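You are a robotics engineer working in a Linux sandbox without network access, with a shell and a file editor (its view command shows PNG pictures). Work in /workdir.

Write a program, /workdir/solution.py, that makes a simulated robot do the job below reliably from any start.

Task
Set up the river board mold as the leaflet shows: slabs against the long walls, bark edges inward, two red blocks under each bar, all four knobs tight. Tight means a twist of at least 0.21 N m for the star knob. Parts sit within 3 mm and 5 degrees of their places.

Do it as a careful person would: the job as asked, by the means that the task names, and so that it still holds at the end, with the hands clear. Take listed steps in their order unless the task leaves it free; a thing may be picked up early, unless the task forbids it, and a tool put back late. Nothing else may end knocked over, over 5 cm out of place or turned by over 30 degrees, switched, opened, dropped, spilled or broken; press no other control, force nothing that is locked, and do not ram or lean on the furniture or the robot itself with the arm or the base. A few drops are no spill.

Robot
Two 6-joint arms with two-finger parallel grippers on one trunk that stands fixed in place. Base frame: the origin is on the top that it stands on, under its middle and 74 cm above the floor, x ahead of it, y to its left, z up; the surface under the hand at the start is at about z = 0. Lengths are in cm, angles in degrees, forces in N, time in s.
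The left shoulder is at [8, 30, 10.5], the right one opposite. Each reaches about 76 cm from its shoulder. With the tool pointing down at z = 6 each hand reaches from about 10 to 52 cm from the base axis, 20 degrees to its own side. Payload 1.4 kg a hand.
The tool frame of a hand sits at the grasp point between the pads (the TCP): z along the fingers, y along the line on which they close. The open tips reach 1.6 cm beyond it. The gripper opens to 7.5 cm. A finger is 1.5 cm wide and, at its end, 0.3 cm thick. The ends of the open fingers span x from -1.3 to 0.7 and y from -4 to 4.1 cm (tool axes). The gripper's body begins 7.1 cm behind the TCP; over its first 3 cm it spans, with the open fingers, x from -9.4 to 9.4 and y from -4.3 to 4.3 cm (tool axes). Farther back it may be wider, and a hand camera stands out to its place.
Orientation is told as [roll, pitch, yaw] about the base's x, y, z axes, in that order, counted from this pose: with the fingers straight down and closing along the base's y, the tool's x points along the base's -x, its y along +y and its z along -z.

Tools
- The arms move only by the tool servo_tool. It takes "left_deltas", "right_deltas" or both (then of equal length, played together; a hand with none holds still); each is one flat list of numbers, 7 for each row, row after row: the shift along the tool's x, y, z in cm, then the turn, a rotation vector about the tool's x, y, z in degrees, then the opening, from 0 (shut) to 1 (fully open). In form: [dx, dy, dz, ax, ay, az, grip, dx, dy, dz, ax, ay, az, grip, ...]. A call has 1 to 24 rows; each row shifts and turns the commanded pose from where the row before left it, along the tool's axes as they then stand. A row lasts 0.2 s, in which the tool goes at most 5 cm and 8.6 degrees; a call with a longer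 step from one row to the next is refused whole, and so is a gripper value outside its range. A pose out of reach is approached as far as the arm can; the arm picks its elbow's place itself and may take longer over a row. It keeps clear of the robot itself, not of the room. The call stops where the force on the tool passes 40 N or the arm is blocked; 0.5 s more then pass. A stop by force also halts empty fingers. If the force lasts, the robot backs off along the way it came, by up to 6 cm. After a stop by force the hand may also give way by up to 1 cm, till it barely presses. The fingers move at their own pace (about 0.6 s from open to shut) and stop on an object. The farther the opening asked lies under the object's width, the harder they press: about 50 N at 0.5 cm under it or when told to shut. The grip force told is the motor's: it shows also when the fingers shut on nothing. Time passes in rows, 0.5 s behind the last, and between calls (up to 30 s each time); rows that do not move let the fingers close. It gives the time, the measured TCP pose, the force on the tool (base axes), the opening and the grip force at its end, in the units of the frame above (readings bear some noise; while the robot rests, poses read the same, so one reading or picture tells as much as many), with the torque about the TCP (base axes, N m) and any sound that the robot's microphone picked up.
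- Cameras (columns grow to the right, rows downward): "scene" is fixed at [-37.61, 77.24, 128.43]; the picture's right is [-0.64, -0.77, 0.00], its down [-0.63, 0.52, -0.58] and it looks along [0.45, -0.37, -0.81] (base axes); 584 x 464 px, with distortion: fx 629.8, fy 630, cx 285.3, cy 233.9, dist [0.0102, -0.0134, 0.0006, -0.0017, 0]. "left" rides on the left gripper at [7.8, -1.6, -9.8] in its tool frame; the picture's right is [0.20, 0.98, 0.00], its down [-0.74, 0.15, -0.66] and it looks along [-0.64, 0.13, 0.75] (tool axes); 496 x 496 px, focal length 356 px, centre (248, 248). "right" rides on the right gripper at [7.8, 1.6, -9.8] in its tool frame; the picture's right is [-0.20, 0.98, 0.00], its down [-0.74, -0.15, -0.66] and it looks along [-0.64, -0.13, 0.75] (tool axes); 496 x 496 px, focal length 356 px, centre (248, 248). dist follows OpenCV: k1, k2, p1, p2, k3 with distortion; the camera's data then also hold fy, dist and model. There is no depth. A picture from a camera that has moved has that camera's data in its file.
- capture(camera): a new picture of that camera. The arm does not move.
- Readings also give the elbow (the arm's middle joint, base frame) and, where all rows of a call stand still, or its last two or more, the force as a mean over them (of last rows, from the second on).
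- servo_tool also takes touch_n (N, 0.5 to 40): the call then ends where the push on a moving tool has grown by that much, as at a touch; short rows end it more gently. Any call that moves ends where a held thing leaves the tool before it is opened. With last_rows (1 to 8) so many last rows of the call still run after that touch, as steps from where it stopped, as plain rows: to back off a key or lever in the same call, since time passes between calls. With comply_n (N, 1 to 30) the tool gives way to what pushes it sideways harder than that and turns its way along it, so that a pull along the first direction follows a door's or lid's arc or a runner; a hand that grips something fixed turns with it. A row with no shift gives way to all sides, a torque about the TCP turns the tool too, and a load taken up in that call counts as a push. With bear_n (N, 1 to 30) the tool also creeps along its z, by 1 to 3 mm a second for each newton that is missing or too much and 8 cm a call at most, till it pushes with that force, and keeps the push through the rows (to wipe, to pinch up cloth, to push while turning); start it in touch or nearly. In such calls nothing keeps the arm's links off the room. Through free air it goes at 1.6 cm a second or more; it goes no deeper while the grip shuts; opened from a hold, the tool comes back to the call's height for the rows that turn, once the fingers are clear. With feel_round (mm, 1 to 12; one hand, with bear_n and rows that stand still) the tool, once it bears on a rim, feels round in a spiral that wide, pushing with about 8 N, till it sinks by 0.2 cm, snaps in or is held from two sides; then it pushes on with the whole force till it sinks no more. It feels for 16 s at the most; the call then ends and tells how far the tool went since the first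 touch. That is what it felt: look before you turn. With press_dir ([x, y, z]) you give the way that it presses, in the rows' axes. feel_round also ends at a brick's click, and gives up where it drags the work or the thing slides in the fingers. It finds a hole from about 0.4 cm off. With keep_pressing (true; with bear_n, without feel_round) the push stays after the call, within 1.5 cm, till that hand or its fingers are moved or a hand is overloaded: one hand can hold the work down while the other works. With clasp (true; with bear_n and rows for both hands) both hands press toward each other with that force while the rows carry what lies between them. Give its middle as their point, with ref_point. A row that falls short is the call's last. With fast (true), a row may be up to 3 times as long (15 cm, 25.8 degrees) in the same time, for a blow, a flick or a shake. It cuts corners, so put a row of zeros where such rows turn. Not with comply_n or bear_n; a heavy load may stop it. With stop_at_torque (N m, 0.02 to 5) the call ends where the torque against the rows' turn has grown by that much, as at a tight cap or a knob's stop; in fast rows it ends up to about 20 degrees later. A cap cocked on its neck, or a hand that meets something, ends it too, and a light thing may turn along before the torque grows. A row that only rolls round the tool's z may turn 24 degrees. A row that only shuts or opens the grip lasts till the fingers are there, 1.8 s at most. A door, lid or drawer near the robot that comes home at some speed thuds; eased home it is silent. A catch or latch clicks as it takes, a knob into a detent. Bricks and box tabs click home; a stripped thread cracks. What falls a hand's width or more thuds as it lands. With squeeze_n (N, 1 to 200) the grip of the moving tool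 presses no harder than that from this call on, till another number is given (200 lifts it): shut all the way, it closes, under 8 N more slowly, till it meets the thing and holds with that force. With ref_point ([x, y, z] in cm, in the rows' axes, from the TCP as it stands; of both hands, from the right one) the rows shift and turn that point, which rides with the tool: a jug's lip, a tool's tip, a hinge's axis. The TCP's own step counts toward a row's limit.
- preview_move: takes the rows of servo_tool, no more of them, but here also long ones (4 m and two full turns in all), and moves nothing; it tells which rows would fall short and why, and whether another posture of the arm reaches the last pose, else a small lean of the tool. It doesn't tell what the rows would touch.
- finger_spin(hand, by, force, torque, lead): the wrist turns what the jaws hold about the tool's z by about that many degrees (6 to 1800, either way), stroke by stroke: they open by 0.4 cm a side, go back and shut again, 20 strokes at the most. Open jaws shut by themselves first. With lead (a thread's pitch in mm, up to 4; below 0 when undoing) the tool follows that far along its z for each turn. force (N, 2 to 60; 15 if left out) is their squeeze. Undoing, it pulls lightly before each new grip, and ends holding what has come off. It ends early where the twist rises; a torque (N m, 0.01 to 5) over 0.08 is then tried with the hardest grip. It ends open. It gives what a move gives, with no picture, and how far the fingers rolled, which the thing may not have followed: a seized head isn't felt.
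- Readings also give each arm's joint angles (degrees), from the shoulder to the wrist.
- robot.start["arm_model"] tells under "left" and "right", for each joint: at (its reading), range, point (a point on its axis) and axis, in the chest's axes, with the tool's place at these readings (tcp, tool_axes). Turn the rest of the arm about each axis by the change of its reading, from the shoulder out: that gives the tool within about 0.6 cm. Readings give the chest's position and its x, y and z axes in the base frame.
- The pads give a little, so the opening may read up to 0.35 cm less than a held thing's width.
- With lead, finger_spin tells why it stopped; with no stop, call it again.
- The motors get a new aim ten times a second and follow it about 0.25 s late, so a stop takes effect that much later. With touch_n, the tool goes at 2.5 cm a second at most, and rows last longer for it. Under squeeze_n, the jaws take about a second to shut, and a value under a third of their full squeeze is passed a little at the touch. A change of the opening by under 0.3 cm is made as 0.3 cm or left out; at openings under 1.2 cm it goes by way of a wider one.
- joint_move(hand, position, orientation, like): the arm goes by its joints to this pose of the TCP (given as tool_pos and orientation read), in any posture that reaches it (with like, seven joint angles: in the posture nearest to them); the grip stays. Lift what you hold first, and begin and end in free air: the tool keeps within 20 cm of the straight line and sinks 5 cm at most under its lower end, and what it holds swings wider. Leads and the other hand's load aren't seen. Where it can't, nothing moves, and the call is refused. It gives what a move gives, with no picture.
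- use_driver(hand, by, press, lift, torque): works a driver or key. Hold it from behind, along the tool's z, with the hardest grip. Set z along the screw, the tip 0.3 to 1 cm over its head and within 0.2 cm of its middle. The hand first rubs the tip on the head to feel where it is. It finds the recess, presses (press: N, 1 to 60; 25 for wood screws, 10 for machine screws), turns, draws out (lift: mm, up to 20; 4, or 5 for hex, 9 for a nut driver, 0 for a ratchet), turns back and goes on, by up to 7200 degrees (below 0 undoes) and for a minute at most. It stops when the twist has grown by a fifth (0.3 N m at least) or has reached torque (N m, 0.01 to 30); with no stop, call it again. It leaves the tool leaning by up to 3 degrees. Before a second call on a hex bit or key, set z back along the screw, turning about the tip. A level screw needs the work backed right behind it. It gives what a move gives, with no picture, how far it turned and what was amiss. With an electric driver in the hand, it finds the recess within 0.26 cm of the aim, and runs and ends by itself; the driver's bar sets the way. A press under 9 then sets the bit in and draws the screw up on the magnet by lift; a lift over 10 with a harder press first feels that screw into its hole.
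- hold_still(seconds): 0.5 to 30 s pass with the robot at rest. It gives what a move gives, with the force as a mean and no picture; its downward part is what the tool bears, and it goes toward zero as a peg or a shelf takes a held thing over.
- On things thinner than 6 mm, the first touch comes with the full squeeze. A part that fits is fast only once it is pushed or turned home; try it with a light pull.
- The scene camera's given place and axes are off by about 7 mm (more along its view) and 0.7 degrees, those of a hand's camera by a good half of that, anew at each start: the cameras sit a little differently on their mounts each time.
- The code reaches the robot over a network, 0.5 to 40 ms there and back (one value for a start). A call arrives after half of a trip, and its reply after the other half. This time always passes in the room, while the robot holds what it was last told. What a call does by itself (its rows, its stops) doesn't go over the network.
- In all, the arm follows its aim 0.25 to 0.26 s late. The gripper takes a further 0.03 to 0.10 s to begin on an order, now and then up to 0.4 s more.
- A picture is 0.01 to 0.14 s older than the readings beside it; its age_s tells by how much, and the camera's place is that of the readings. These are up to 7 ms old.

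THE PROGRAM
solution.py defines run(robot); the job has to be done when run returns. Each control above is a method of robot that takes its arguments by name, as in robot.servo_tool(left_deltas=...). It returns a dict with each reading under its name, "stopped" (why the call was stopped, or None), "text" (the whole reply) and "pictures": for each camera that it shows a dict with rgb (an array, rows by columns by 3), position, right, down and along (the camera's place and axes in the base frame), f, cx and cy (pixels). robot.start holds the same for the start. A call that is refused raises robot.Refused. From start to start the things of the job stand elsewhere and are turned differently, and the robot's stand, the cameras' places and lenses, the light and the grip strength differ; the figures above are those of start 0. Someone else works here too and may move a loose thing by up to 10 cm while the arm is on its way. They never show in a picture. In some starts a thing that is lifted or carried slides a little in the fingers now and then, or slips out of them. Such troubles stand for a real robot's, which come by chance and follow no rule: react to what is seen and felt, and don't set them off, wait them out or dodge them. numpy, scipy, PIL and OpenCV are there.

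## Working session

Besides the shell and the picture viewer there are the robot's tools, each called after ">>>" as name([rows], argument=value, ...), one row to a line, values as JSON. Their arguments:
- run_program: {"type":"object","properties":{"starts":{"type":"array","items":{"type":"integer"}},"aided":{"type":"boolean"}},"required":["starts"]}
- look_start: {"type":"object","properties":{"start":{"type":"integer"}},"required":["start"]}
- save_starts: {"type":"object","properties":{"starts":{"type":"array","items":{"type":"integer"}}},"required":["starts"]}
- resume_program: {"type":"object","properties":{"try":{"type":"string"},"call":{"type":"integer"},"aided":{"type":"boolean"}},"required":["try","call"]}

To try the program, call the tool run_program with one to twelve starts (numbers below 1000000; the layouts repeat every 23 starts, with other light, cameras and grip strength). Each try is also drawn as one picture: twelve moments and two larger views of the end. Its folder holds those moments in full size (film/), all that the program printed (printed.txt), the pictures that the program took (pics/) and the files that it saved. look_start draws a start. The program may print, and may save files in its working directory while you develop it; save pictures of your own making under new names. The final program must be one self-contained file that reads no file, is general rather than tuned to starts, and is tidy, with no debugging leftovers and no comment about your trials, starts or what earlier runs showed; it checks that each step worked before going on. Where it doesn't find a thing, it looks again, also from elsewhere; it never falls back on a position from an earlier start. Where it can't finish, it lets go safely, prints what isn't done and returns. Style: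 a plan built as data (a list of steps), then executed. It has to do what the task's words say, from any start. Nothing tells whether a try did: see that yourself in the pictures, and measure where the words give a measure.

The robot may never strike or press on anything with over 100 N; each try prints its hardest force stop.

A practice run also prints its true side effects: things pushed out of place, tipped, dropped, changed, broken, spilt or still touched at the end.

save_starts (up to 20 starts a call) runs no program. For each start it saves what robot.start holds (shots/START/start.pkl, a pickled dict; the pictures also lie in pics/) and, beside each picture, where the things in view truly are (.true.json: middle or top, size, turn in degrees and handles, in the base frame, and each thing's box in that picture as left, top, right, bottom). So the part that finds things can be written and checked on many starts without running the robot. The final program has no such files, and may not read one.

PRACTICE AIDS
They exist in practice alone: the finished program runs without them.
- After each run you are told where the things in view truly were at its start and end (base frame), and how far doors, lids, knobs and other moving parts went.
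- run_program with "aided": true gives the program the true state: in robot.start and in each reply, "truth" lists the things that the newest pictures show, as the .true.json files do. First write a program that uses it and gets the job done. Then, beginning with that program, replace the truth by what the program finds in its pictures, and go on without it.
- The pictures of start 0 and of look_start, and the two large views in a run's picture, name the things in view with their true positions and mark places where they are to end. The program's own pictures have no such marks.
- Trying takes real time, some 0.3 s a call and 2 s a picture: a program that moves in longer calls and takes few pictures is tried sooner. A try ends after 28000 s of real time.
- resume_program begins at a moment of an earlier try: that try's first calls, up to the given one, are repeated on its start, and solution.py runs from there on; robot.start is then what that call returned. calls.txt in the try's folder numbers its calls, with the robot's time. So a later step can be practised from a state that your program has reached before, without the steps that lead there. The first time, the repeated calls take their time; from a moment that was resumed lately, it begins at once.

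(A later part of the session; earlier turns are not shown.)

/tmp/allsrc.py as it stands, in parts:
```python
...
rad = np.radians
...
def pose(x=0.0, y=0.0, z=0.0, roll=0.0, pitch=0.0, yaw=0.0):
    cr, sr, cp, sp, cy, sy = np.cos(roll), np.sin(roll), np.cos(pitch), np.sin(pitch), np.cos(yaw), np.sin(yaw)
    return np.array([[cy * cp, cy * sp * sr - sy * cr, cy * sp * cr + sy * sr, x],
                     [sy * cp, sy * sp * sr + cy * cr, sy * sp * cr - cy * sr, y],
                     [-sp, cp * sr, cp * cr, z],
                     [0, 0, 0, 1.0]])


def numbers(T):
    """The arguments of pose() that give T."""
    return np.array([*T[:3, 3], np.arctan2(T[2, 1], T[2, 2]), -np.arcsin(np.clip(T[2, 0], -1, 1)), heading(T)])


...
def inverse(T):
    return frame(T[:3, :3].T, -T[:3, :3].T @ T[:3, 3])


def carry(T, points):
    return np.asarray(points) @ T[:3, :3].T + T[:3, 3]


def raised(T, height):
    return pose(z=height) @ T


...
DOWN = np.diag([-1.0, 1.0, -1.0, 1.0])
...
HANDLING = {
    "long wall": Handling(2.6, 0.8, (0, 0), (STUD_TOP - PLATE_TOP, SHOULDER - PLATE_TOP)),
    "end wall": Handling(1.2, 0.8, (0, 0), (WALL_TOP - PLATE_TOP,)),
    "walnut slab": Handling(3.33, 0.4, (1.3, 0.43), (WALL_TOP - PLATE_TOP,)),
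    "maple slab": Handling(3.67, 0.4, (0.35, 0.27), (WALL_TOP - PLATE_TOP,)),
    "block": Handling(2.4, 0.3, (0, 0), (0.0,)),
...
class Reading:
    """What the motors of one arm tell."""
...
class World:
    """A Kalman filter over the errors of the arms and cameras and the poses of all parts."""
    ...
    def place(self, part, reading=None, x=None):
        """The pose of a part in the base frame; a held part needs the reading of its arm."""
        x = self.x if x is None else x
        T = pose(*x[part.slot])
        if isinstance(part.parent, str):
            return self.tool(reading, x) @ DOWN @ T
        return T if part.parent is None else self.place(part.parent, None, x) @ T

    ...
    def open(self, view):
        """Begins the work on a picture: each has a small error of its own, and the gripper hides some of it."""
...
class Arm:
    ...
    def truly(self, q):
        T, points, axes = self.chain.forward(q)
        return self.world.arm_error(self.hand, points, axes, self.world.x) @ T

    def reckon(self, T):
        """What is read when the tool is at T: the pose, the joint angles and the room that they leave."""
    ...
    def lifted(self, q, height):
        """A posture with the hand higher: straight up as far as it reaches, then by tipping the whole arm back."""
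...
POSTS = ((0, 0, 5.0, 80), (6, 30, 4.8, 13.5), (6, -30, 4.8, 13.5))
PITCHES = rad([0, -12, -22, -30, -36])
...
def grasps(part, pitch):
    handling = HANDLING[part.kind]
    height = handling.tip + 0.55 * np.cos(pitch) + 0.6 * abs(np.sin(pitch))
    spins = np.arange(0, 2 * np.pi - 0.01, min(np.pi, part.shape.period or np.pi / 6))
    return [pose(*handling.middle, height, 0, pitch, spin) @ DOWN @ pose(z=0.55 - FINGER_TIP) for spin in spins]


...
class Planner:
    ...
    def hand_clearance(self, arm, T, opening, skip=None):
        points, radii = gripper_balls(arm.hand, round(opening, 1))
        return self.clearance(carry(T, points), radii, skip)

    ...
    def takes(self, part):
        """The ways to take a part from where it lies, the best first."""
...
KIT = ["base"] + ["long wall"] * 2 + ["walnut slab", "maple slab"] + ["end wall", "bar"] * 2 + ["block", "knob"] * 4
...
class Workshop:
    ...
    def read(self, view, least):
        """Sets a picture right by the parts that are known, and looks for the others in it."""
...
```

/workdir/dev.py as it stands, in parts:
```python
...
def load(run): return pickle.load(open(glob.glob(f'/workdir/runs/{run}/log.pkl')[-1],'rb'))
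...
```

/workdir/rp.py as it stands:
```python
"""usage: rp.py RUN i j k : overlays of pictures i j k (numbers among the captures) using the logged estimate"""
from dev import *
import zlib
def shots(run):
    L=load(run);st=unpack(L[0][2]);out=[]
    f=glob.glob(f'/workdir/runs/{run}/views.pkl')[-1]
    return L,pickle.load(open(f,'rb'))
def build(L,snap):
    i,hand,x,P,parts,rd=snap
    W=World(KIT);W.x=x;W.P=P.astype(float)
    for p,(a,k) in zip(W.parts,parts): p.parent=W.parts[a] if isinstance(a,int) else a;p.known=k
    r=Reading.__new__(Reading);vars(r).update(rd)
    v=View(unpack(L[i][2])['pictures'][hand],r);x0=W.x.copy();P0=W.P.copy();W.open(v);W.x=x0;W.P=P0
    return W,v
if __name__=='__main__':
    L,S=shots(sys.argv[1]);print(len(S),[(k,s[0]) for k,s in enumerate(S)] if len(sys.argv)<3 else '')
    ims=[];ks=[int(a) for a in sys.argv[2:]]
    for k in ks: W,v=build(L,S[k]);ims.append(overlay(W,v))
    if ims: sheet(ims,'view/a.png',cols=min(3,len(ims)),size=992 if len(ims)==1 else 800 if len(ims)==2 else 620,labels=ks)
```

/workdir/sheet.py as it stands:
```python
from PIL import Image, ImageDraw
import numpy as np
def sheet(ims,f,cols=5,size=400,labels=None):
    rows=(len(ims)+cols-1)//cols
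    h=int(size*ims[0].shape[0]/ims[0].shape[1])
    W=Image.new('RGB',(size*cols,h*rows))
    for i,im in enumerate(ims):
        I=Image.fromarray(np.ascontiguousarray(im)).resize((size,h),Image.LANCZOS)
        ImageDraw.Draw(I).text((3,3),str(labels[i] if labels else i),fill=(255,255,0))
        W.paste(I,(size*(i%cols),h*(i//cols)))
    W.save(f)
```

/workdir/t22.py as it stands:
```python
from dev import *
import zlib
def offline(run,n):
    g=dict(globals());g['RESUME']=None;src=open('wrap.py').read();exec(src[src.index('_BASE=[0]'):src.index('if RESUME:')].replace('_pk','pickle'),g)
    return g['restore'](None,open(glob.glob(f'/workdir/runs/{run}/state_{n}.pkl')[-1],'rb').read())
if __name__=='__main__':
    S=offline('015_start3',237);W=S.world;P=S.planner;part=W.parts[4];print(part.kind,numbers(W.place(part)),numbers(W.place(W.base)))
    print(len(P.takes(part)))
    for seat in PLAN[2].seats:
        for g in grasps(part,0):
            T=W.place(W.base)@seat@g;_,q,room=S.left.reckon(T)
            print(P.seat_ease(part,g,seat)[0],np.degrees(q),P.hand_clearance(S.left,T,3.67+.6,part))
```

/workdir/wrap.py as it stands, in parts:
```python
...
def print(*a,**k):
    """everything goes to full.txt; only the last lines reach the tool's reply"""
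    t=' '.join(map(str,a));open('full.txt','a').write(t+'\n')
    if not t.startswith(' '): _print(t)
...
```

```bash
cd /workdir; cat > t33.py <<'EOF'
"""kick at release, in the tool's frame (DOWN frame)"""
from dev import *
from rp import shots
np.set_printoptions(precision=1,suppress=True,linewidth=200)
def world(snap):
    i,hand,x,P,parts,rd=snap;W=World(KIT);W.x=x
    for p,(a,k) in zip(W.parts,parts): p.parent=W.parts[a] if isinstance(a,int) else a;p.known=k
    r=Reading.__new__(Reading);vars(r).update(rd);return W,r
kind=sys.argv[1]
for run in sorted(r.split('/')[-1] for a in sys.argv[2:] for r in glob.glob(f'runs/{a}*')):
    L,V=shots(run)
    for a,b in zip(V,V[1:]):
        for k,((pa,_),(pb,_)) in enumerate(zip(a[4],b[4])):
            if pa=='left' and pb==0 and kind in KIT[k]:
                A,ra=world(a);B,rb=world(b)
                tool=inverse(A.place(A.base))@A.tool(ra)@DOWN
                Ta=inverse(A.place(A.base))@A.place(A.parts[k],ra);Tb=pose(*B.x[B.parts[k].slot])
                d=10*tool[:3,:3].T@(Tb-Ta)[:3,3]
                r1=L[a[0]+1][2];T1=pose(*r1['left_tool_pos'],*rad(r1['left_orientation']))
                mv=10*(inverse(ra.tool@DOWN)@T1)[:3,3]
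                inh=A.x[A.parts[k].slot]
                print(run[4:],'kick',d,'arm',mv,'open %.2f->%.2f'%(ra.opening,r1['left_grip_width']),'inhand',inh[:3]*10,'tilt',np.degrees(numbers(tool)[3:5]),'F',ra.force,'%.0f'%ra.squeeze)
EOF
python3 t33.py block 026 027; python3 t33.py slab 026 027
```

```text
start1 kick [-0.8 -0.3 -5.1] arm [ 0.  -1.6 -3.7] open 2.21->2.21 inhand [  1.    0.3 -17.9] tilt [0.5 0.5] F [ 0.8 -1.2  1.3] 57
start1 kick [ 1.1 -0.1 -1.7] arm [ 2.4 -0.2  1.9] open 2.19->2.19 inhand [  2.5   0.2 -16.8] tilt [-0.6  1.6] F [ 0.7 -0.3 -0.4] 57
start1 kick [-1.1 -0.2 -4. ] arm [ 2.1 -1.1 -2.3] open 2.21->2.21 inhand [ -2.1   0.1 -15.8] tilt [  0.1 -14.7] F [ 0.6 -0.5 -0.2] 57
start1 kick [-0.3 -0.2 -4.3] arm [ 0.8 -0.2 -3.1] open 2.21->2.21 inhand [  1.4   0.3 -18.6] tilt [-0.5  0.8] F [ 1.  -0.4  0. ] 57
start19 kick [-0.  -0.2 -4.8] arm [-0.1  0.2 -2.6] open 2.20->2.20 inhand [  1.1   1.  -20.4] tilt [-3.  -1.9] F [ 2.7 -1.1  0.9] 52
start19 kick [ 0.1 -1.3 -1.6] arm [-1.5 -2.4  0.6] open 2.20->2.20 inhand [  1.9   0.7 -19.3] tilt [1.1 2.3] F [-0.2  1.2 -0.6] 51
start19 kick [-1.  -0.4 -5.1] arm [ 1.1 -0.7 -2.3] open 2.17->2.17 inhand [ -3.5   0.6 -21. ] tilt [ -0.4 -20.2] F [-1.9 -0.8 -1.6] 52
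start19 kick [-0.3 -0.1 -4.3] arm [-0.2  0.4 -4.3] open 2.20->2.20 inhand [  0.9   0.7 -19.4] tilt [0.2 1.4] F [ 2.5  0.4 -0.2] 52
start2 kick [ 1.2  0.6 -3.9] arm [ 2.4  2.3 -2.9] open 2.19->2.19 inhand [  2.5   0.2 -19. ] tilt [-0.2  1.7] F [-1.6  0.2 -0.5] 55
start2 kick [-0.1 -0.9 -1.7] arm [-0.9 -0.1  0.1] open 2.22->2.22 inhand [  3.2   1.4 -18.4] tilt [-0.2  1.5] F [0.5 1.1 0.2] 55
start2 kick [-0.3 -1.5 -1.9] arm [ 1.2 -1.1 -0.4] open 2.16->2.16 inhand [ -6.7  -0.7 -18.3] tilt [  1.3 -25.6] F [-0.7 -0.8  0.6] 55
start2 kick [ 0.9 -0.3 -1.6] arm [ 1.7 -0.5  1. ] open 2.22->2.22 inhand [  1.8   1.2 -17.8] tilt [1.1 1.1] F [ 0.4 -0.4 -0.1] 55
start2 kick [-0.6  0.1 -4.2] arm [-1.3 -0.2 -1. ] open 2.19->2.19 inhand [  0.7   0.1 -19.7] tilt [0.1 1.4] F [-1.6 -0.3 -0.9] 55
start0 kick [-0.6 -0.9 -4. ] arm [-0.7 -1.5 -1.3] open 2.22->2.22 inhand [  2.5   0.3 -18.1] tilt [0.5 1.9] F [-0.5  1.2 -1.7] 50
start0 kick [-0.5 -0.1 -5.3] arm [ 0.3 -1.4 -2. ] open 2.20->2.20 inhand [  0.9   0.1 -20.5] tilt [-0.4  1.2] F [-1.   0.1  0.2] 50
start0 kick [-2.3 -0.5 -4.8] arm [-0.7 -1.3 -2.4] open 2.20->2.20 inhand [ -5.3  -0.5 -16.1] tilt [  2.5 -24.8] F [ 2.1 -1.  -0.2] 50
start0 kick [-0.4  0.4 -5.1] arm [-0.8  0.1 -3.9] open 2.22->2.22 inhand [  0.8   0.1 -18.9] tilt [0.3 0.7] F [ 0.3 -0.3 -0.2] 50
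start0 kick [-0.9  0.3 -5.3] arm [-0.8 -0.  -5. ] open 2.22->2.22 inhand [  0.8  -0.2 -19.2] tilt [-1.1  0.5] F [-0.1 -2.1  0.4] 50
start0 kick [ 0.6 -0.5 -4.3] arm [ 0.1  0.6 -1.5] open 2.22->2.22 inhand [  2.    0.5 -19.2] tilt [-0.4  1.3] F [ 0.3  0.2 -0.2] 50
start0 kick [-0.1 -0.5 -5.1] arm [ 0.5 -1.8 -4.7] open 2.21->2.21 inhand [  0.2  -0.2 -19.7] tilt [-0.3  0.6] F [-0.1 -0.5 -0.5] 50
start21 kick [-0.2  0.6 -4.2] arm [-1.  -1.6 -2.3] open 2.21->2.21 inhand [  2.3   0.1 -19.6] tilt [-0.2  1.4] F [-1.5 -1.  -0.6] 52
start21 kick [-0.5 -0.2 -4.3] arm [ 0.1 -0.6 -2.8] open 2.21->2.21 inhand [  2.8   0.3 -19.3] tilt [-0.2  1.1] F [-1.  -0.8 -0.4] 52
start21 kick [-1.1 -0.5 -4.9] arm [ 0.5 -1.3 -0.6] open 2.18->2.18 inhand [  2.    0.1 -22.3] tilt [  0.4 -10. ] F [ 1.8  0.2 -0.6] 52
start21 kick [ 1.3 -0.2 -5.3] arm [ 1.2  0.1 -5.3] open 2.21->2.21 inhand [  0.7   0.2 -20.5] tilt [-0.3  1.9] F [-0.9  0.  -0.1] 52
start21 kick [-0.2 -0.8 -5.6] arm [-0.5  0.2 -3. ] open 2.21->2.21 inhand [  0.4  -0.6 -19.3] tilt [ 0.6 -4.5] F [0.6 0.1 1.2] 52
start21 kick [ 0.2 -0.1 -3.7] arm [-0.2  0.8 -0.5] open 2.21->2.21 inhand [  0.    0.  -19.9] tilt [0.1 2. ] F [-0.6  0.3 -0.6] 52
start21 kick [ 0.1 -0.1 -5.3] arm [ 0.8 -0.3 -4.2] open 2.21->2.21 inhand [ -0.1  -0.7 -17.9] tilt [ 0.4 -4.4] F [-0.1  0.6  0.2] 52
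start22 kick [-0.2  0.5 -5. ] arm [-0.9 -1.3 -3.2] open 2.18->2.18 inhand [ -2.2   0.9 -19.2] tilt [ 1.6 -3.5] F [ 0.6 -1.1 -0.9] 58
start22 kick [-1.6  0.5 -1.6] arm [-0.4  0.1 -0.5] open 2.19->2.19 inhand [  0.4   0.7 -18.3] tilt [ 0.6 -4.5] F [ 2.3 -0.5  0.5] 58
start22 kick [ 0.3 -0.1 -1.6] arm [ 0.5 -0.3 -0.7] open 2.19->2.19 inhand [ -4.4   0.8 -17.2] tilt [ -0.5 -23.9] F [-3.7  0.1 -1.1] 58
start3 kick [-0.9  0.2 -0.9] arm [-0.7 -0.   0.6] open 2.22->2.22 inhand [  2.6   0.7 -18.3] tilt [-1.   0.8] F [-0.3  1.   1.5] 54
start3 kick [ 1.   1.3 -4.7] arm [ 0.9  1.8 -1.5] open 2.21->2.21 inhand [  2.3  -0.  -19.4] tilt [0.1 0.5] F [-1.5  0.9 -1.8] 54
start3 kick [-1.8 -0.4 -5.3] arm [-0.3 -0.2 -3.7] open 2.19->2.19 inhand [ -2.   -0.4 -17.8] tilt [  0.9 -25.2] F [ 0.9 -0.5 -0.6] 54
start3 kick [ 0.3  0.8 -4.7] arm [-0.2  1.1 -3.6] open 2.20->2.20 inhand [  1.9   0.5 -19. ] tilt [0.5 2.3] F [-0.1  0.2  0.7] 53
start3 kick [-0.2 -0.5 -5.5] arm [-0.2  0.  -5.4] open 2.20->2.20 inhand [  2.2   0.5 -20.4] tilt [0.  1.7] F [ 1.  -0.5  0.9] 54
start4 kick [ 0.5 -0.3 -5.5] arm [ 1.2 -0.9 -2.5] open 2.21->2.21 inhand [  1.1   0.2 -19.3] tilt [-0.1  1.7] F [-2.1  0.8 -0.6] 56
start4 kick [ 0.3 -1.3 -5.3] arm [-0.3 -2.  -2.8] open 2.23->2.23 inhand [  3.9   0.2 -18.6] tilt [-0.5  1.9] F [0.3 0.3 0.2] 56
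start4 kick [ 0.4 -1.6 -4.4] arm [ 1.7 -1.5 -1.8] open 2.21->2.21 inhand [  2.3   0.2 -17.5] tilt [-1.4  0.9] F [ 2.4  0.1 -0.4] 56
start4 kick [ 0.4 -1.  -2.8] arm [-0.5 -1.2 -0.4] open 2.21->2.21 inhand [ -1.3   0.3 -16.3] tilt [ 0.1 -4.4] F [0.4 0.2 0.2] 56
start5 kick [ 0.5  0.9 -1. ] arm [0.3 2.3 1.1] open 2.21->2.21 inhand [  3.2   0.7 -19.3] tilt [-1.3  1.3] F [ 0.1 -0.6 -1. ] 50
start5 kick [-0.3 -0.6 -3.4] arm [-0.  -1.  -2.5] open 2.18->2.18 inhand [ -0.1   0.4 -20.7] tilt [ 0.1 -3.3] F [-1.4 -1.1 -0.3] 50
start5 kick [-2.3  0.2 -5. ] arm [-0.7  0.  -3.1] open 2.21->2.21 inhand [ -1.4   0.9 -19.3] tilt [ -0.3 -20.7] F [-1.  -1.2 -0.1] 50
start5 kick [-0.4 -0.7 -5. ] arm [-1.8 -1.1 -4.2] open 2.20->2.20 inhand [  1.    1.  -19.1] tilt [0.5 0.9] F [ 2.4 -1.2  0.9] 50
start5 kick [-0.3 -0.8 -4.8] arm [ 1.9 -0.9 -2.4] open 2.18->2.18 inhand [ -0.    0.1 -19.4] tilt [ 0.7 -5.1] F [ 1.3  1.5 -0.9] 49
start1 kick [ -0.2   1.1 -34.3] arm [ -2.2  -0.8 -11.6] open 3.42->3.42 inhand [ 14.1   4.6 -18.4] tilt [-1.   0.4] F [ 0.4 -0.9 -0.8] 57
start1 kick [ -0.6  -0.3 -34.2] arm [  0.6  -0.7 -14.7] open 3.60->3.60 inhand [  4.    3.2 -19.9] tilt [ 0.1 -0.1] F [ 1.  -0.3 -0.6] 57
start19 kick [ -0.2   0.3 -34.9] arm [ -1.4  -0.9 -17.2] open 3.45->3.45 inhand [ 14.2   3.8 -19. ] tilt [-0.8  0. ] F [ 0.8 -0.5 -0.6] 51
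start19 kick [  0.6  -0.2 -34.9] arm [  2.    0.8 -14.8] open 3.62->3.62 inhand [  3.6   2.9 -18.3] tilt [0.5 0.1] F [ 2.4 -0.2 -0.6] 52
start2 kick [ -0.4  -0.2 -33.3] arm [  1.1  -0.9 -11.8] open 3.72->3.72 inhand [ -3.1  -2.9 -18.6] tilt [-0.2 -0.6] F [-1.  -0.4 -1.9] 55
start2 kick [ -1.6  -0.2 -34.5] arm [ -1.5   0.3 -12.4] open 3.48->3.48 inhand [ 12.1   3.9 -18.5] tilt [-0.7 -0.9] F [-2.2 -0.5 -2.6] 55
start20 kick [ -0.6  -0.2 -34.5] arm [ -0.   -1.4 -11.8] open 3.44->3.44 inhand [ 14.7   3.9 -21.2] tilt [-1.  0.] F [-1.7 -0.9 -0.8] 52
start20 kick [  2.7  -2.  -11.3] arm [-0.2  0.6  0.4] open 3.61->3.63 inhand [  3.6   3.4 -24.3] tilt [ 1.1 -3.7] F [-0.6 -2.8 20.1] 52
start5 kick [ -0.5   0.5 -34. ] arm [  0.1  -0.5 -13.9] open 3.44->3.44 inhand [ 14.    4.2 -18.2] tilt [-0.  0.] F [3.  0.3 0.3] 50
start5 kick [  0.4  -3.7 -11.5] arm [-0.8  0.8 -0.6] open 3.60->3.62 inhand [ -0.3   3.4 -19.8] tilt [ 1.7 -5.4] F [-2.  -2.5 20.4] 49
start0 kick [ -1.2  -1.7 -17.2] arm [ -1.7  -2.  -16.3] open 3.61->3.61 inhand [  3.    3.2 -20.8] tilt [-0.   3.6] F [ 0.3  0.1 -0.7] 50
start0 kick [ 1.  -1.5 -0.6] arm [ 1.4 -2.2  0.2] open 3.33->3.33 inhand [-13.6  -4.2 -20.1] tilt [0.3 0.2] F [-0.1  0.7 -1.8] 47
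start21 kick [-0.7  0.7 -1.6] arm [0.1 2.  0.4] open 3.51->3.51 inhand [ 16.1   3.6 -18.7] tilt [-1.2  0.6] F [ 1.2 -0.7 -2. ] 51
start21 kick [  0.3  -2.  -17.9] arm [ -0.7  -0.6 -16.6] open 3.69->3.69 inhand [ -3.1  -3.1 -19.9] tilt [ 1.  -4.3] F [-0.8  1.5 -0.5] 52
start22 kick [ -0.6   0.9 -16.8] arm [ -0.1  -0.8 -17. ] open 3.46->3.46 inhand [ 13.6   4.  -18.3] tilt [-0.6  5. ] F [ 1.6 -1.3  0.2] 56
start22 kick [-0.8 -0.7 -0.9] arm [-1.9 -0.6  0.2] open 3.71->3.71 inhand [ -3.7  -2.9 -20.4] tilt [ 0.4 -0.1] F [-0.6  0.6 -1.9] 57
start3 kick [ 0.9 -0.3 -1.1] arm [ 0.5 -0.   0.4] open 3.37->3.37 inhand [-12.8  -4.  -18.1] tilt [ 0.3 -0.3] F [-0.3 -0.9 -1.6] 54
start3 kick [ -2.4  -0.3 -17.2] arm [ -3.3  -1.4 -15.5] open 3.61->3.61 inhand [  4.5   3.  -19.1] tilt [0.  3.3] F [0.5 0.1 0.9] 53
start4 kick [-0.9 -0.3 -0.4] arm [-1.4 -0.   0.1] open 3.54->3.54 inhand [ 14.5   4.5 -19.2] tilt [-0.5  0.7] F [ 0.1 -0.8 -0.9] 55
start4 kick [ 0.8  0.6 -1.3] arm [ 0.7  0.5 -0.2] open 3.70->3.70 inhand [ -3.5  -2.5 -20.7] tilt [ 0.3 -0.8] F [ 2.4  0.7 -0.4] 56
start5 kick [ -0.2   0.4 -16.5] arm [ -2.5  -1.4 -13.9] open 3.49->3.49 inhand [ 12.7   3.5 -17.8] tilt [1.3 4.3] F [ 1.7 -0.2  0.5] 48
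start5 kick [-1.1  0.4 -0.9] arm [-0.1 -0.1  0. ] open 3.62->3.62 inhand [  4.    3.1 -20.6] tilt [0.5 0.3] F [-0.6 -0.5 -1.4] 50
```

```bash
cd /workdir; python3 - <<'EOF'
s=open('t33.py').read()
s=s.replace("for a,b in zip(V,V[1:]):","for a,b,c in zip(V,V[1:],V[2:]):")
s=s.replace("A,ra=world(a);B,rb=world(b)","A0,_=world(a);A,ra=world(b);B,rb=world(c);A.x=A.x.copy();A.x[A.parts[k].slot]=A0.x[A.parts[k].slot];A.parts[k].parent='left'")
s=s.replace("r1=L[a[0]+1][2]","r1=L[b[0]+1][2]").replace(",'F',ra.force,'%.0f'%ra.squeeze","")
open('t33.py','w').write(s)
EOF
python3 t33.py block 026 027; python3 t33.py slab 027
```

```text
start1 kick [-0.1 -0.3 -0.9] arm [-0.1 -0.3  0. ] open 2.21->5.61 inhand [  1.    0.3 -17.9] tilt [0.6 0.9]
start1 kick [-0.1 -0.2 -1.1] arm [-0.2  0.3 -0. ] open 2.19->5.59 inhand [  2.5   0.2 -16.8] tilt [-0.5  1.3]
start1 kick [-0.6 -0.1 -2.2] arm [-0.5  0.2  0.1] open 2.21->5.61 inhand [ -2.1   0.1 -15.8] tilt [ -0.2 -15.3]
start1 kick [ 0.   0.2 -1.6] arm [-1.4 -0.2  0.4] open 2.21->5.61 inhand [  1.4   0.3 -18.6] tilt [-0.7  0.9]
start19 kick [-0.  -0.3 -1.1] arm [ 0.1 -0.3 -0. ] open 2.20->5.60 inhand [  1.1   1.  -20.4] tilt [-2.9 -1.5]
start19 kick [ 0.6  0.4 -1.9] arm [-0.4  0.1  0.1] open 2.20->5.60 inhand [  1.9   0.7 -19.3] tilt [0.8 2.4]
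start19 kick [-0.3  0.2 -2.2] arm [-0.   0.1 -0.1] open 2.17->5.57 inhand [ -3.5   0.6 -21. ] tilt [ -0.6 -20.2]
start19 kick [ 0.4 -0.6 -1.8] arm [-0.1 -0.  -0. ] open 2.20->5.60 inhand [  0.9   0.7 -19.4] tilt [0.1 1.3]
start2 kick [-0.1  0.1 -1.5] arm [0.3 0.1 0.3] open 2.19->5.61 inhand [  2.5   0.2 -19. ] tilt [-0.5  1.7]
start2 kick [-4.1 -0.5 -1.9] arm [ 0.  -0.   0.1] open 2.22->5.61 inhand [  3.2   1.4 -18.4] tilt [-0.4  1.7]
start2 kick [ 0.2  0.  -2.2] arm [ 0.6 -1.5 -0.4] open 2.16->5.55 inhand [ -6.7  -0.7 -18.3] tilt [  1.  -25.5]
start2 kick [-1.  -0.1 -2.2] arm [-0.1  0.3 -0.7] open 2.22->5.61 inhand [  1.8   1.2 -17.8] tilt [0.6 0.9]
start2 kick [-0.6 -0.5 -1.6] arm [ 0.4 -0.  -0.3] open 2.19->5.61 inhand [  0.7   0.1 -19.7] tilt [-0.1  1.4]
start0 kick [-1.2 -2.7 -1.6] arm [-0.1 -0.  -0.9] open 2.22->5.62 inhand [  2.5   0.3 -18.1] tilt [0.4 2.2]
start0 kick [ 0.6 -0.5 -1.3] arm [-0.2 -0.2  0. ] open 2.20->5.60 inhand [  0.9   0.1 -20.5] tilt [-0.2  1.4]
start0 kick [ 0.1 -3.8 -1.2] arm [0.4 1.3 0.2] open 2.20->5.60 inhand [ -5.3  -0.5 -16.1] tilt [  2.3 -24.8]
start0 kick [-0.6  0.7 -1.3] arm [-0.3 -0.1 -0.1] open 2.22->5.62 inhand [  0.8   0.1 -18.9] tilt [0.2 1. ]
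start0 kick [-2.4 -0.9 -1.4] arm [-0.2 -0.1 -0.1] open 2.22->5.62 inhand [  0.8  -0.2 -19.2] tilt [-1.   0.7]
start0 kick [-0.7 -0.2 -1.3] arm [-0.1 -0.1 -0.3] open 2.22->5.62 inhand [  2.    0.5 -19.2] tilt [-0.3  1.2]
start0 kick [-1.1 -0.6 -1.1] arm [ 0.1  0.  -0. ] open 2.21->5.61 inhand [  0.2  -0.2 -19.7] tilt [-0.1  0.8]
start21 kick [-1.5  0.1 -2. ] arm [ 0.   0.1 -0.1] open 2.21->5.62 inhand [  2.3   0.1 -19.6] tilt [-0.2  1.3]
start21 kick [-1.8  0.7 -1.6] arm [ 0.1  0.3 -0.2] open 2.21->5.62 inhand [  2.8   0.3 -19.3] tilt [-0.4  1.2]
start21 kick [-5.5 -0.5 -1.5] arm [ 0.3 -0.3 -0. ] open 2.18->5.59 inhand [  2.    0.1 -22.3] tilt [ 0.3 -9.2]
start21 kick [-1.2 -1.5 -1.2] arm [0.1 0.1 0.1] open 2.21->5.62 inhand [  0.7   0.2 -20.5] tilt [-0.7  1.6]
start21 kick [-1.5 -1.  -1.3] arm [ 0.3 -0.3 -0.4] open 2.21->5.62 inhand [  0.4  -0.6 -19.3] tilt [ 0.5 -4.5]
start21 kick [-1.8  0.1 -2.4] arm [ 0.1 -0.  -0. ] open 2.21->5.62 inhand [  0.    0.  -19.9] tilt [0.3 2.1]
start21 kick [-1.1 -0.8 -1.2] arm [-0.3  0.2  0. ] open 2.21->5.62 inhand [ -0.1  -0.7 -17.9] tilt [ 0.5 -4.4]
start22 kick [-1.5 -0.  -2. ] arm [-0.2 -0.1  0. ] open 2.18->5.58 inhand [ -2.2   0.9 -19.2] tilt [ 1.1 -3.7]
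start22 kick [-0.4 -0.4 -1. ] arm [-0.1  0.   0. ] open 2.19->5.59 inhand [  0.4   0.7 -18.3] tilt [ 0.6 -4.6]
start22 kick [ 0.2 -0.6 -1.1] arm [ 0.  -0.   0.1] open 2.19->5.59 inhand [ -4.4   0.8 -17.2] tilt [ -0.6 -23.6]
start3 kick [ 0.6 -0.7 -1.3] arm [ 0.2  0.1 -0. ] open 2.22->5.62 inhand [  2.6   0.7 -18.3] tilt [-1.1  0.9]
start3 kick [-1.1  0.7 -2. ] arm [ 0.1 -0.1 -0.1] open 2.21->5.61 inhand [  2.3  -0.  -19.4] tilt [0.5 0.4]
start3 kick [-0.  -0.5 -2.8] arm [ 0.  -0.5 -0.5] open 2.19->5.59 inhand [ -2.   -0.4 -17.8] tilt [  0.2 -25.1]
start3 kick [-1.6 -1.  -1.5] arm [ 0.1  0.4 -0.6] open 2.20->5.60 inhand [  1.9   0.5 -19. ] tilt [0.7 2.4]
start3 kick [ 1.  -0.1 -0.7] arm [ 0.2 -0.1  0.1] open 2.20->5.60 inhand [  2.2   0.5 -20.4] tilt [0.2 1.8]
start4 kick [-0.7 -0.5 -1. ] arm [-0.1 -0.4  0.2] open 2.21->5.61 inhand [  1.1   0.2 -19.3] tilt [0.2 1.7]
start4 kick [ 0.3  0.  -1.9] arm [ 0.5 -0.8  0.3] open 2.23->5.61 inhand [  3.9   0.2 -18.6] tilt [-0.4  1.7]
start4 kick [-0.2 -0.6 -1.3] arm [-0.   0.3  0. ] open 2.21->5.61 inhand [  2.3   0.2 -17.5] tilt [-1.9  0.8]
start4 kick [ 0.1 -0.3 -1.2] arm [ 0.1  0.1 -0. ] open 2.21->5.61 inhand [ -1.3   0.3 -16.3] tilt [-0.1 -4.2]
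start5 kick [ 0.8 -1.4 -1.8] arm [-0.4 -0.8 -0.1] open 2.21->5.62 inhand [  3.2   0.7 -19.3] tilt [-1.4  1.4]
start5 kick [-0.4  0.7 -1.1] arm [0.4 0.3 0.1] open 2.18->5.58 inhand [ -0.1   0.4 -20.7] tilt [-0.2  0.3]
start5 kick [-2.8 -0.4 -0. ] arm [-0.7 -0.3 -0.5] open 2.21->5.62 inhand [ -1.4   0.9 -19.3] tilt [ -0.3 -20.6]
start5 kick [-1.5 -1.  -1. ] arm [ 0.   0.4 -0.1] open 2.20->5.60 inhand [  1.    1.  -19.1] tilt [0.2 1. ]
start5 kick [-0.  -0.3 -2.6] arm [ 0.3 -1.3 -0.1] open 2.18->5.56 inhand [ -0.    0.1 -19.4] tilt [ 0.8 -5.2]
start0 kick [-0.9  0.1 -0.8] arm [-0.5 -0.2  0.1] open 3.61->4.31 inhand [  3.    3.2 -20.8] tilt [-0.1 -0.3]
start0 kick [ 0.1 -0.4 -1.4] arm [ 0.1 -0.1  0.1] open 3.33->4.03 inhand [-13.6  -4.2 -20.1] tilt [ 0.4 -0.1]
start21 kick [-1.2 -0.  -1.6] arm [ 0.2 -0.3  0.1] open 3.51->4.21 inhand [ 16.1   3.6 -18.7] tilt [-1.4  0.8]
start21 kick [ 0.3  0.3 -0.6] arm [1.2 0.2 1. ] open 3.69->4.39 inhand [ -3.1  -3.1 -19.9] tilt [ 0.3 -0.1]
start22 kick [ 0.6 -0.5 -1.1] arm [-0.1  0.  -0. ] open 3.46->4.17 inhand [ 13.6   4.  -18.3] tilt [-0.6  0.7]
start22 kick [-0.6 -0.1 -1.4] arm [0.1 0.1 0.1] open 3.71->4.41 inhand [ -3.7  -2.9 -20.4] tilt [0.4 0.1]
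start3 kick [ 1.7  0.1 -1.5] arm [-0.  -0.5  0. ] open 3.37->4.07 inhand [-12.8  -4.  -18.1] tilt [0.1 0.1]
start3 kick [ 0.1  0.  -1.3] arm [ 0.   0.1 -0. ] open 3.61->4.31 inhand [  4.5   3.  -19.1] tilt [-0.2  0.5]
start4 kick [-0.7 -0.8 -0.8] arm [-0.  -0.   0.5] open 3.54->4.24 inhand [ 14.5   4.5 -19.2] tilt [-0.7  0.6]
start4 kick [ 0.7  0.1 -0.6] arm [ 0.  -0.1  0.4] open 3.70->4.40 inhand [ -3.5  -2.5 -20.7] tilt [ 0.3 -0.6]
start5 kick [ 0.5  0.9 -0.6] arm [-0.5  0.1 -0.1] open 3.49->4.19 inhand [ 12.7   3.5 -17.8] tilt [1.  0.2]
start5 kick [-2.5  0.7 -1.6] arm [-5.1  0.8  1.8] open 3.62->4.30 inhand [  4.    3.1 -20.6] tilt [0.6 0.6]
```

```bash
cd /workdir; ls runs/027_start22 runs/026_start18 | grep state | tr '\n' ' '; cat > t34.py <<'EOF'
from t22 import *
def show(S,name='view/a.png'):
    R=S.room;im=np.full((*R.SIZE,3),255,'uint8');im[R.bare>0]=(200,220,255);im[R.gaps[R.LOW]<0]=(120,160,120);im[R.gaps[R.TALL]<0]=(200,60,60)
    im=cv2.resize(im,None,fx=4,fy=4,interpolation=0);px=lambda p:np.rint((p[...,:2]-R.ORIGIN)/R.STEP*4+2).astype('int32')
    for p in S.world.parts:
        if p.known and not isinstance(p.parent,str): cv2.polylines(im,[px(carry(S.world.place(p),np.c_[p.shape.outline,0*p.shape.outline[:,0]]))],True,(0,0,0),1)
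    for x,y,r,h in POSTS: cv2.circle(im,tuple(map(int,px(np.array([x,y])))),int(r*8),(255,0,255))
    im=np.ascontiguousarray(im.transpose(1,0,2)[::-1,::-1]);cv2.imwrite(name,im[...,::-1])
def why(S,part):
    P=S.planner;now=S.world.place(part);print(part.kind,numbers(now))
    for arm in S.arms.values():
        for pitch in PITCHES:
            o=[]
            for g in grasps(part,pitch):
                _,q,room=arm.reckon(now@g);op=HANDLING[part.kind].width+1.6
                o.append('%d/%.1f/%.1f'%(np.degrees(room),P.hand_clearance(arm,raised(now@g,.5),op,part),P.hand_clearance(arm,arm.truly(arm.lifted(q,3)),op,part)) if room>-.2 else '-')
            print(arm.hand,round(np.degrees(pitch)),' '.join(o),np.degrees(q).round() if len(o)<3 else '')
if __name__=='__main__':
    S=offline(sys.argv[1],int(sys.argv[2]));show(S)
    for p in S.world.parts:
        if p.kind==sys.argv[3] and p.parent is None and p.known: why(S,p);print(len(S.planner.takes(p)))
EOF
python3 t34.py 026_start18 $(ls runs/026_start18 | grep state | sed 's/[^0-9]//g' | sort -n | tail -1) 'end wall'; cp view/a.png view/b.png;  python3 t34.py 027_start22 $(ls runs/027_start22 | grep state | sed 's/[^0-9]//g' | sort -n | tail -1) block; python3 -c "
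from PIL import Image
a,b=Image.open('view/a.png'),Image.open('view/b.png');s=Image.new('RGB',(1000,1222));s.paste(a.resize((1000,611)),(0,0));s.paste(b.resize((1000,611)),(0,611));s.save('view/a.png')"
```

```text
state_109.pkl state_145.pkl state_228.pkl state_37.pkl state_64.pkl state_134.pkl state_179.pkl state_238.pkl state_281.pkl state_359.pkl state_37.pkl state_392.pkl state_422.pkl state_455.pkl state_459.pkl state_461.pkl state_463.pkl state_465.pkl state_82.pkl end wall [ 6.33 47.92 -0.    0.   -0.    0.92]
left 0 33/3.8/3.8 - [-98. -26. 147.  61.  88. 132.]
left -12 32/2.7/2.8 - [-90. -15. 140.  65.  97. 143.]
left -22 27/2.2/2.3 - [-85.  -6. 133.  71. 101. 150.]
left -30 22/2.0/2.1 - [-81.   2. 128.  77. 104. 155.]
left -36 19/1.9/2.0 - [-79.   8. 124.  81. 105. 158.]
right 0 - - [  92.   90.  -12.   95.   90. -142.]
right -12 - - [  90.   89.  -12.  103.   84. -143.]
right -22 - - [  89.   89.  -12.  110.   79. -145.]
right -30 - - [  88.   90.  -12.  114.   76. -147.]
right -36 - - [  87.   90.  -12.  118.   74. -148.]
5
block [ 34.91 -28.79   0.01  -0.    -0.     0.  ]
left 0 - - - - - - - - - - - - 
left -12 - - - - - - - - - - - - 
left -22 - - - - - - - - - - - - 
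left -30 - - - - - - - - - - - - 
left -36 - - - - - - - - - - - - 
right 0 33/-1.4/-0.5 34/-1.4/-0.5 35/-1.4/0.1 36/-1.4/-0.5 8/-1.4/-0.5 - - - 3/-1.4/-0.5 33/-1.4/-0.5 35/-1.4/-0.5 34/-1.4/-0.5 
right -12 47/-0.9/-0.0 46/-2.1/-0.5 41/-1.8/-0.2 32/-1.4/-0.5 1/-1.4/-0.5 - - - -4/-1.4/-0.5 26/-0.9/-0.5 40/-1.4/-0.5 45/-1.4/-0.5 
right -22 42/-1.4/-0.5 44/-1.8/-1.3 46/-1.4/-0.5 25/-1.4/-0.5 -5/-1.4/-0.5 - - - -10/-1.4/-0.5 19/-0.7/-0.5 44/-1.4/-0.5 44/-1.4/-0.5 
right -30 34/-1.4/-0.5 37/-2.0/-0.8 45/-1.4/-0.5 19/-1.4/-0.5 -11/-1.4/-0.5 - - - - 13/-0.5/-0.5 47/-1.4/-0.5 38/-1.4/-0.5 
right -36 28/-1.4/-0.7 31/-1.6/-0.7 42/-1.4/-0.7 14/-1.4/-0.7 - - - - - 8/-0.5/-0.5 45/-0.9/-0.5 33/-1.4/-0.7 
0
```

View /workdir/view/a.png

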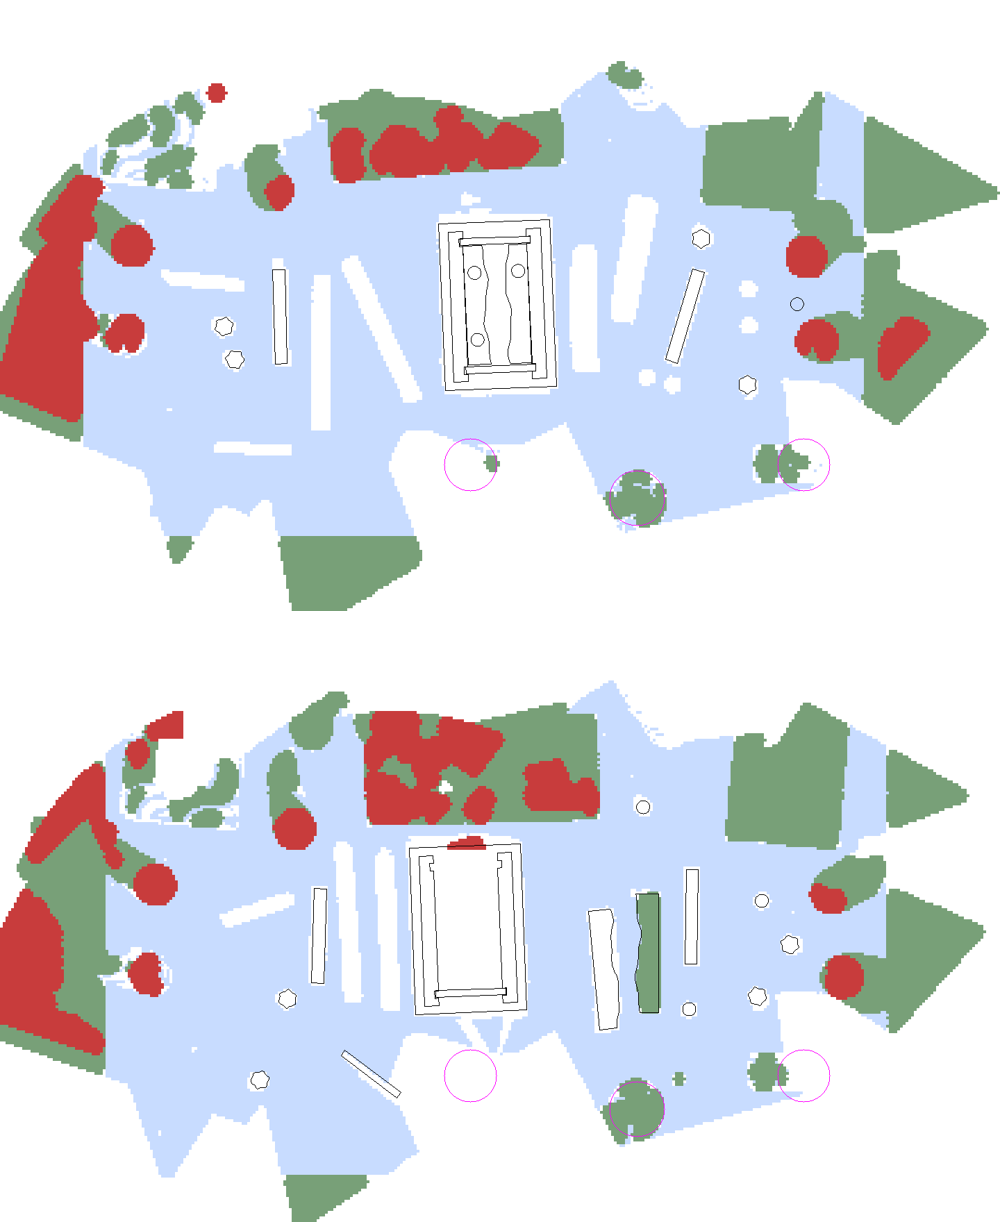

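View /workdir/runs/027_start22/film.png

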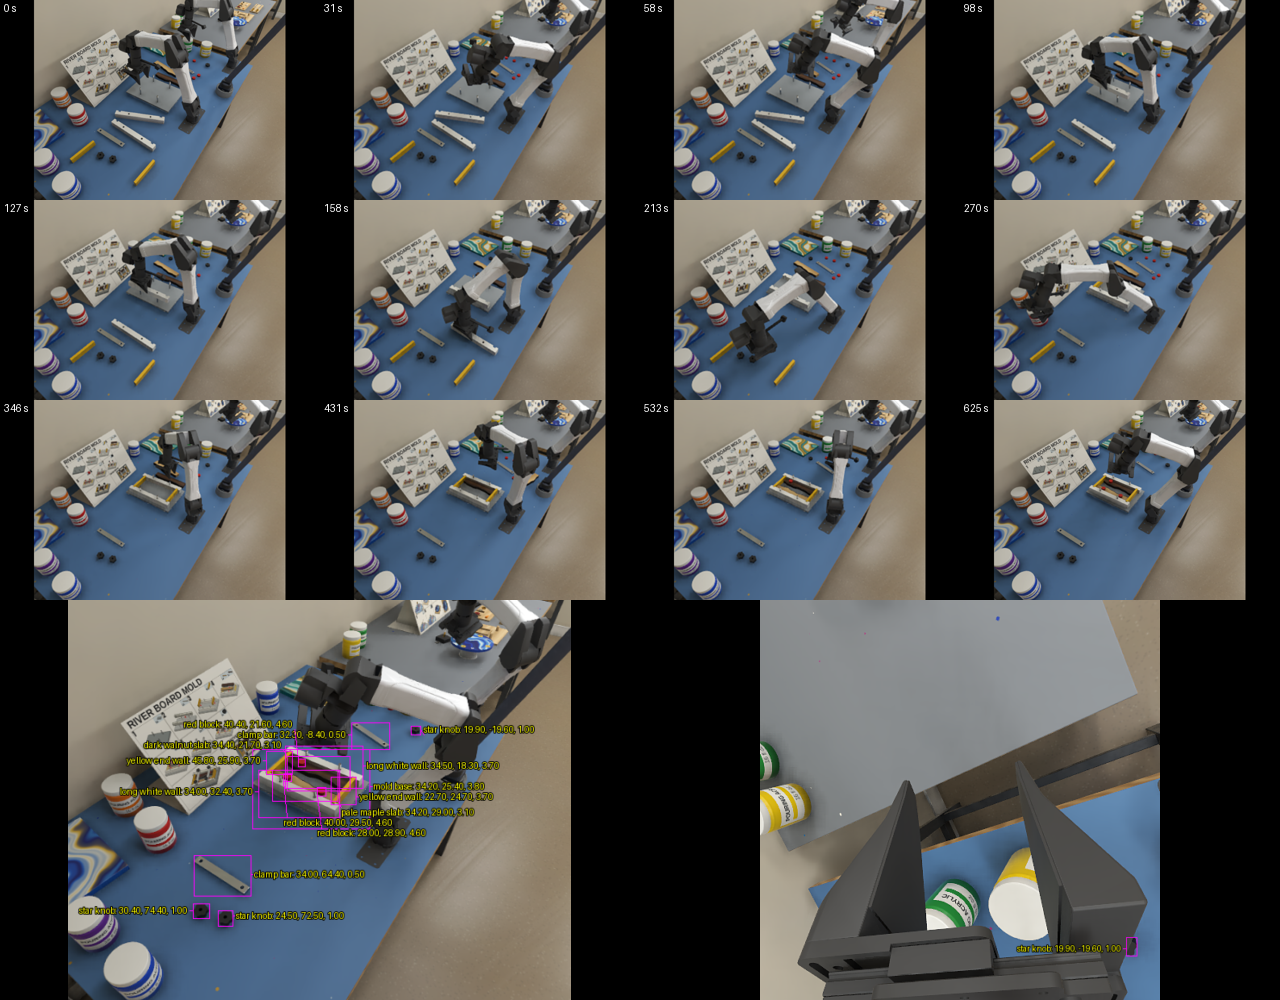

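```bash
cd /workdir; grep -H 'moved' runs/02[3-7]*/full.txt | awk '{for(i=1;i<=NF;i++) if($i=="moved" && $(i+1)>2) print}' | cut -c6-120; grep -H 'SLID\|left the tool\|not in the fingers\|not show in the fing' runs/02[3-7]*/full.txt | cut -c6-150; cat > t35.py <<'EOF'
from dev import *
for f in sorted(glob.glob('runs/0[12]*/log.pkl')):
    L=pickle.load(open(f,'rb'))
    for i,(n,k,r) in enumerate(L):
        if isinstance(r,dict) and 'left the tool' in (r.get('stopped') or ''):
            h='left' if 'left_deltas' in k else 'right'
            prev=[l[2] for l in L[:i] if isinstance(l[2],dict) and 'left_tool_pos' in l[2]]
            j=max(j for j,p in enumerate(prev) if p[h+'_grasp_force']<20)
            print(f.split('/')[1],i,'t since grip %.1f'%(r['time_s']-prev[j+1]['time_s']),'from',prev[j+1][h+'_tool_pos'],'to',r[h+'_tool_pos'],r['text'][-200:].split('\n')[-1][:100])
EOF
python3 t35.py
```

```text
023_start13/full.txt: pick block left [  9.87 -16.94  -0.  ] moved 18.98 0.1
023_start13/full.txt: pick block left [ 24.6 -18.5  -0. ] moved 5.24 0.3
023_start17/full.txt: pick long wall left [24.2  55.88 -0.07] moved 7.87 0.2
023_start7/full.txt: pick maple slab left [49.03  0.2  -0.06] moved 5.42 1.9
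023_start9/full.txt: pick long wall left [31.86 43.3  -0.09] moved 8.19 0.4
026_start1/full.txt: pick long wall left [25.68 47.81  0.01] moved 6.60 1.6
026_start5/full.txt: pick walnut slab left [27.07 12.04 -3.01] moved 6.69 0.4
027_start0/full.txt: pick maple slab left [41.62  2.17 -3.09] moved 6.83 2.5
027_start21/full.txt: pick maple slab left [39.8   6.85 -2.96] moved 6.53 1.6
027_start22/full.txt: pick block right [ 34.91 -28.79   0.  ] moved 9.34 0.1
023_start10/full.txt:Trouble with the block: the block does not show in the fingers
023_start11/full.txt:Trouble with the block: the block does not show in the fingers
023_start11/full.txt:Trouble with the block: the block does not show in the fingers
023_start11/full.txt:Trouble with the block: the block does not show in the fingers
023_start12/full.txt:Trouble with the block: the block does not show in the fingers
023_start12/full.txt:Trouble with the block: the block does not show in the fingers
023_start12/full.txt:Trouble with the block: the block does not show in the fingers
023_start12/full.txt:Trouble with the block: the block does not show in the fingers
023_start12/full.txt:Trouble with the block: the block does not show in the fingers
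023_start12/full.txt:Trouble with the block: the block does not show in the fingers
023_start12/full.txt:Trouble with the block: the block does not show in the fingers
023_start12/full.txt:Trouble with the block: the block does not show in the fingers
023_start13/full.txt:Trouble with the block: the block is not in the fingers
023_start13/full.txt:Trouble with the block: the block is not in the fingers
023_start13/full.txt:Trouble with the block: the block does not show in the fingers
023_start13/full.txt:Trouble with the block: the block does not show in the fingers
023_start13/full.txt:SLID block [-0.32 -0.05 -0.77 -0.01  0.03 -0.  ]
023_start13/full.txt:Trouble with the block: the block is not in the fingers
023_start13/full.txt:Trouble with the block: the block does not show in the fingers
023_start13/full.txt:Trouble with the block: the block does not show in the fingers
023_start13/full.txt:Trouble with the block: the block is not in the fingers
023_start13/full.txt:Trouble with the block: the block is not in the fingers
023_start13/full.txt:Trouble with the block: the block does not show in the fingers
023_start13/full.txt:Trouble with the block: the block is not in the fingers
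023_start14/full.txt:Trouble with the block: the block does not show in the fingers
023_start15/full.txt:Trouble with the block: the block does not show in the fingers
023_start15/full.txt:Trouble with the block: the block does not show in the fingers
023_start16/full.txt:Trouble with the block: the block does not show in the fingers
023_start16/full.txt:Trouble with the block: the block does not show in the fingers
023_start16/full.txt:Trouble with the block: the block does not show in the fingers
023_start17/full.txt:Trouble with the long wall: the left arm was stopped: stopped in row 18 (left hand): the held thing left the tool; the comma
023_start6/full.txt:Trouble with the block: the block does not show in the fingers
023_start6/full.txt:Trouble with the block: the block does not show in the fingers
023_start6/full.txt:Trouble with the block: the block does not show in the fingers
023_start6/full.txt:Trouble with the block: the block does not show in the fingers
023_start7/full.txt:Trouble with the block: the block does not show in the fingers
023_start7/full.txt:Trouble with the block: the block does not show in the fingers
023_start7/full.txt:Trouble with the block: the block does not show in the fingers
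023_start7/full.txt:Trouble with the block: the block does not show in the fingers
023_start7/full.txt:Trouble with the block: the block does not show in the fingers
023_start7/full.txt:Trouble with the block: the block does not show in the fingers
023_start7/full.txt:Trouble with the block: the block does not show in the fingers
023_start7/full.txt:Trouble with the block: the block does not show in the fingers
023_start7/full.txt:Trouble with the block: the block does not show in the fingers
023_start8/full.txt:Trouble with the block: the block does not show in the fingers
023_start8/full.txt:Trouble with the block: the block does not show in the fingers
023_start8/full.txt:Trouble with the block: the block does not show in the fingers
023_start8/full.txt:Trouble with the block: the block is not in the fingers
023_start8/full.txt:Trouble with the block: the block does not show in the fingers
023_start8/full.txt:Trouble with the block: the block does not show in the fingers
023_start9/full.txt:Trouble with the block: the block does not show in the fingers
023_start9/full.txt:Trouble with the block: the block does not show in the fingers
023_start9/full.txt:Trouble with the block: the block does not show in the fingers
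023_start9/full.txt:Trouble with the block: the block does not show in the fingers
023_start9/full.txt:Trouble with the block: the block does not show in the fingers
023_start9/full.txt:Trouble with the block: the block does not show in the fingers
023_start9/full.txt:Trouble with the block: the block does not show in the fingers
026_start20/full.txt:Trouble with the end wall: the end wall does not show in the fingers
027_start0/full.txt:SLID long wall [-0.05 -0.07 -1.37 -0.02  0.    0.01]
027_start21/full.txt:Trouble with the long wall: the left arm was stopped: stopped in row 6 (left hand): the held thing left the tool; the comman
027_start4/full.txt:Trouble with the block: the left arm was stopped: stopped in row 4 (left hand): the held thing left the tool; the commanded pTraceback (most recent call last):
  File "/workdir/t35.py", line 9, in <module>
    print(f.split('/')[1],i,'t since grip %.1f'%(r['time_s']-prev[j+1]['time_s']),'from',prev[j+1][h+'_tool_pos'],'to',r[h+'_tool_pos'],r['text'][-200:].split('\n')[-1][:100])
                                                             ~~~~^^^^^
IndexError: list index out of range
```

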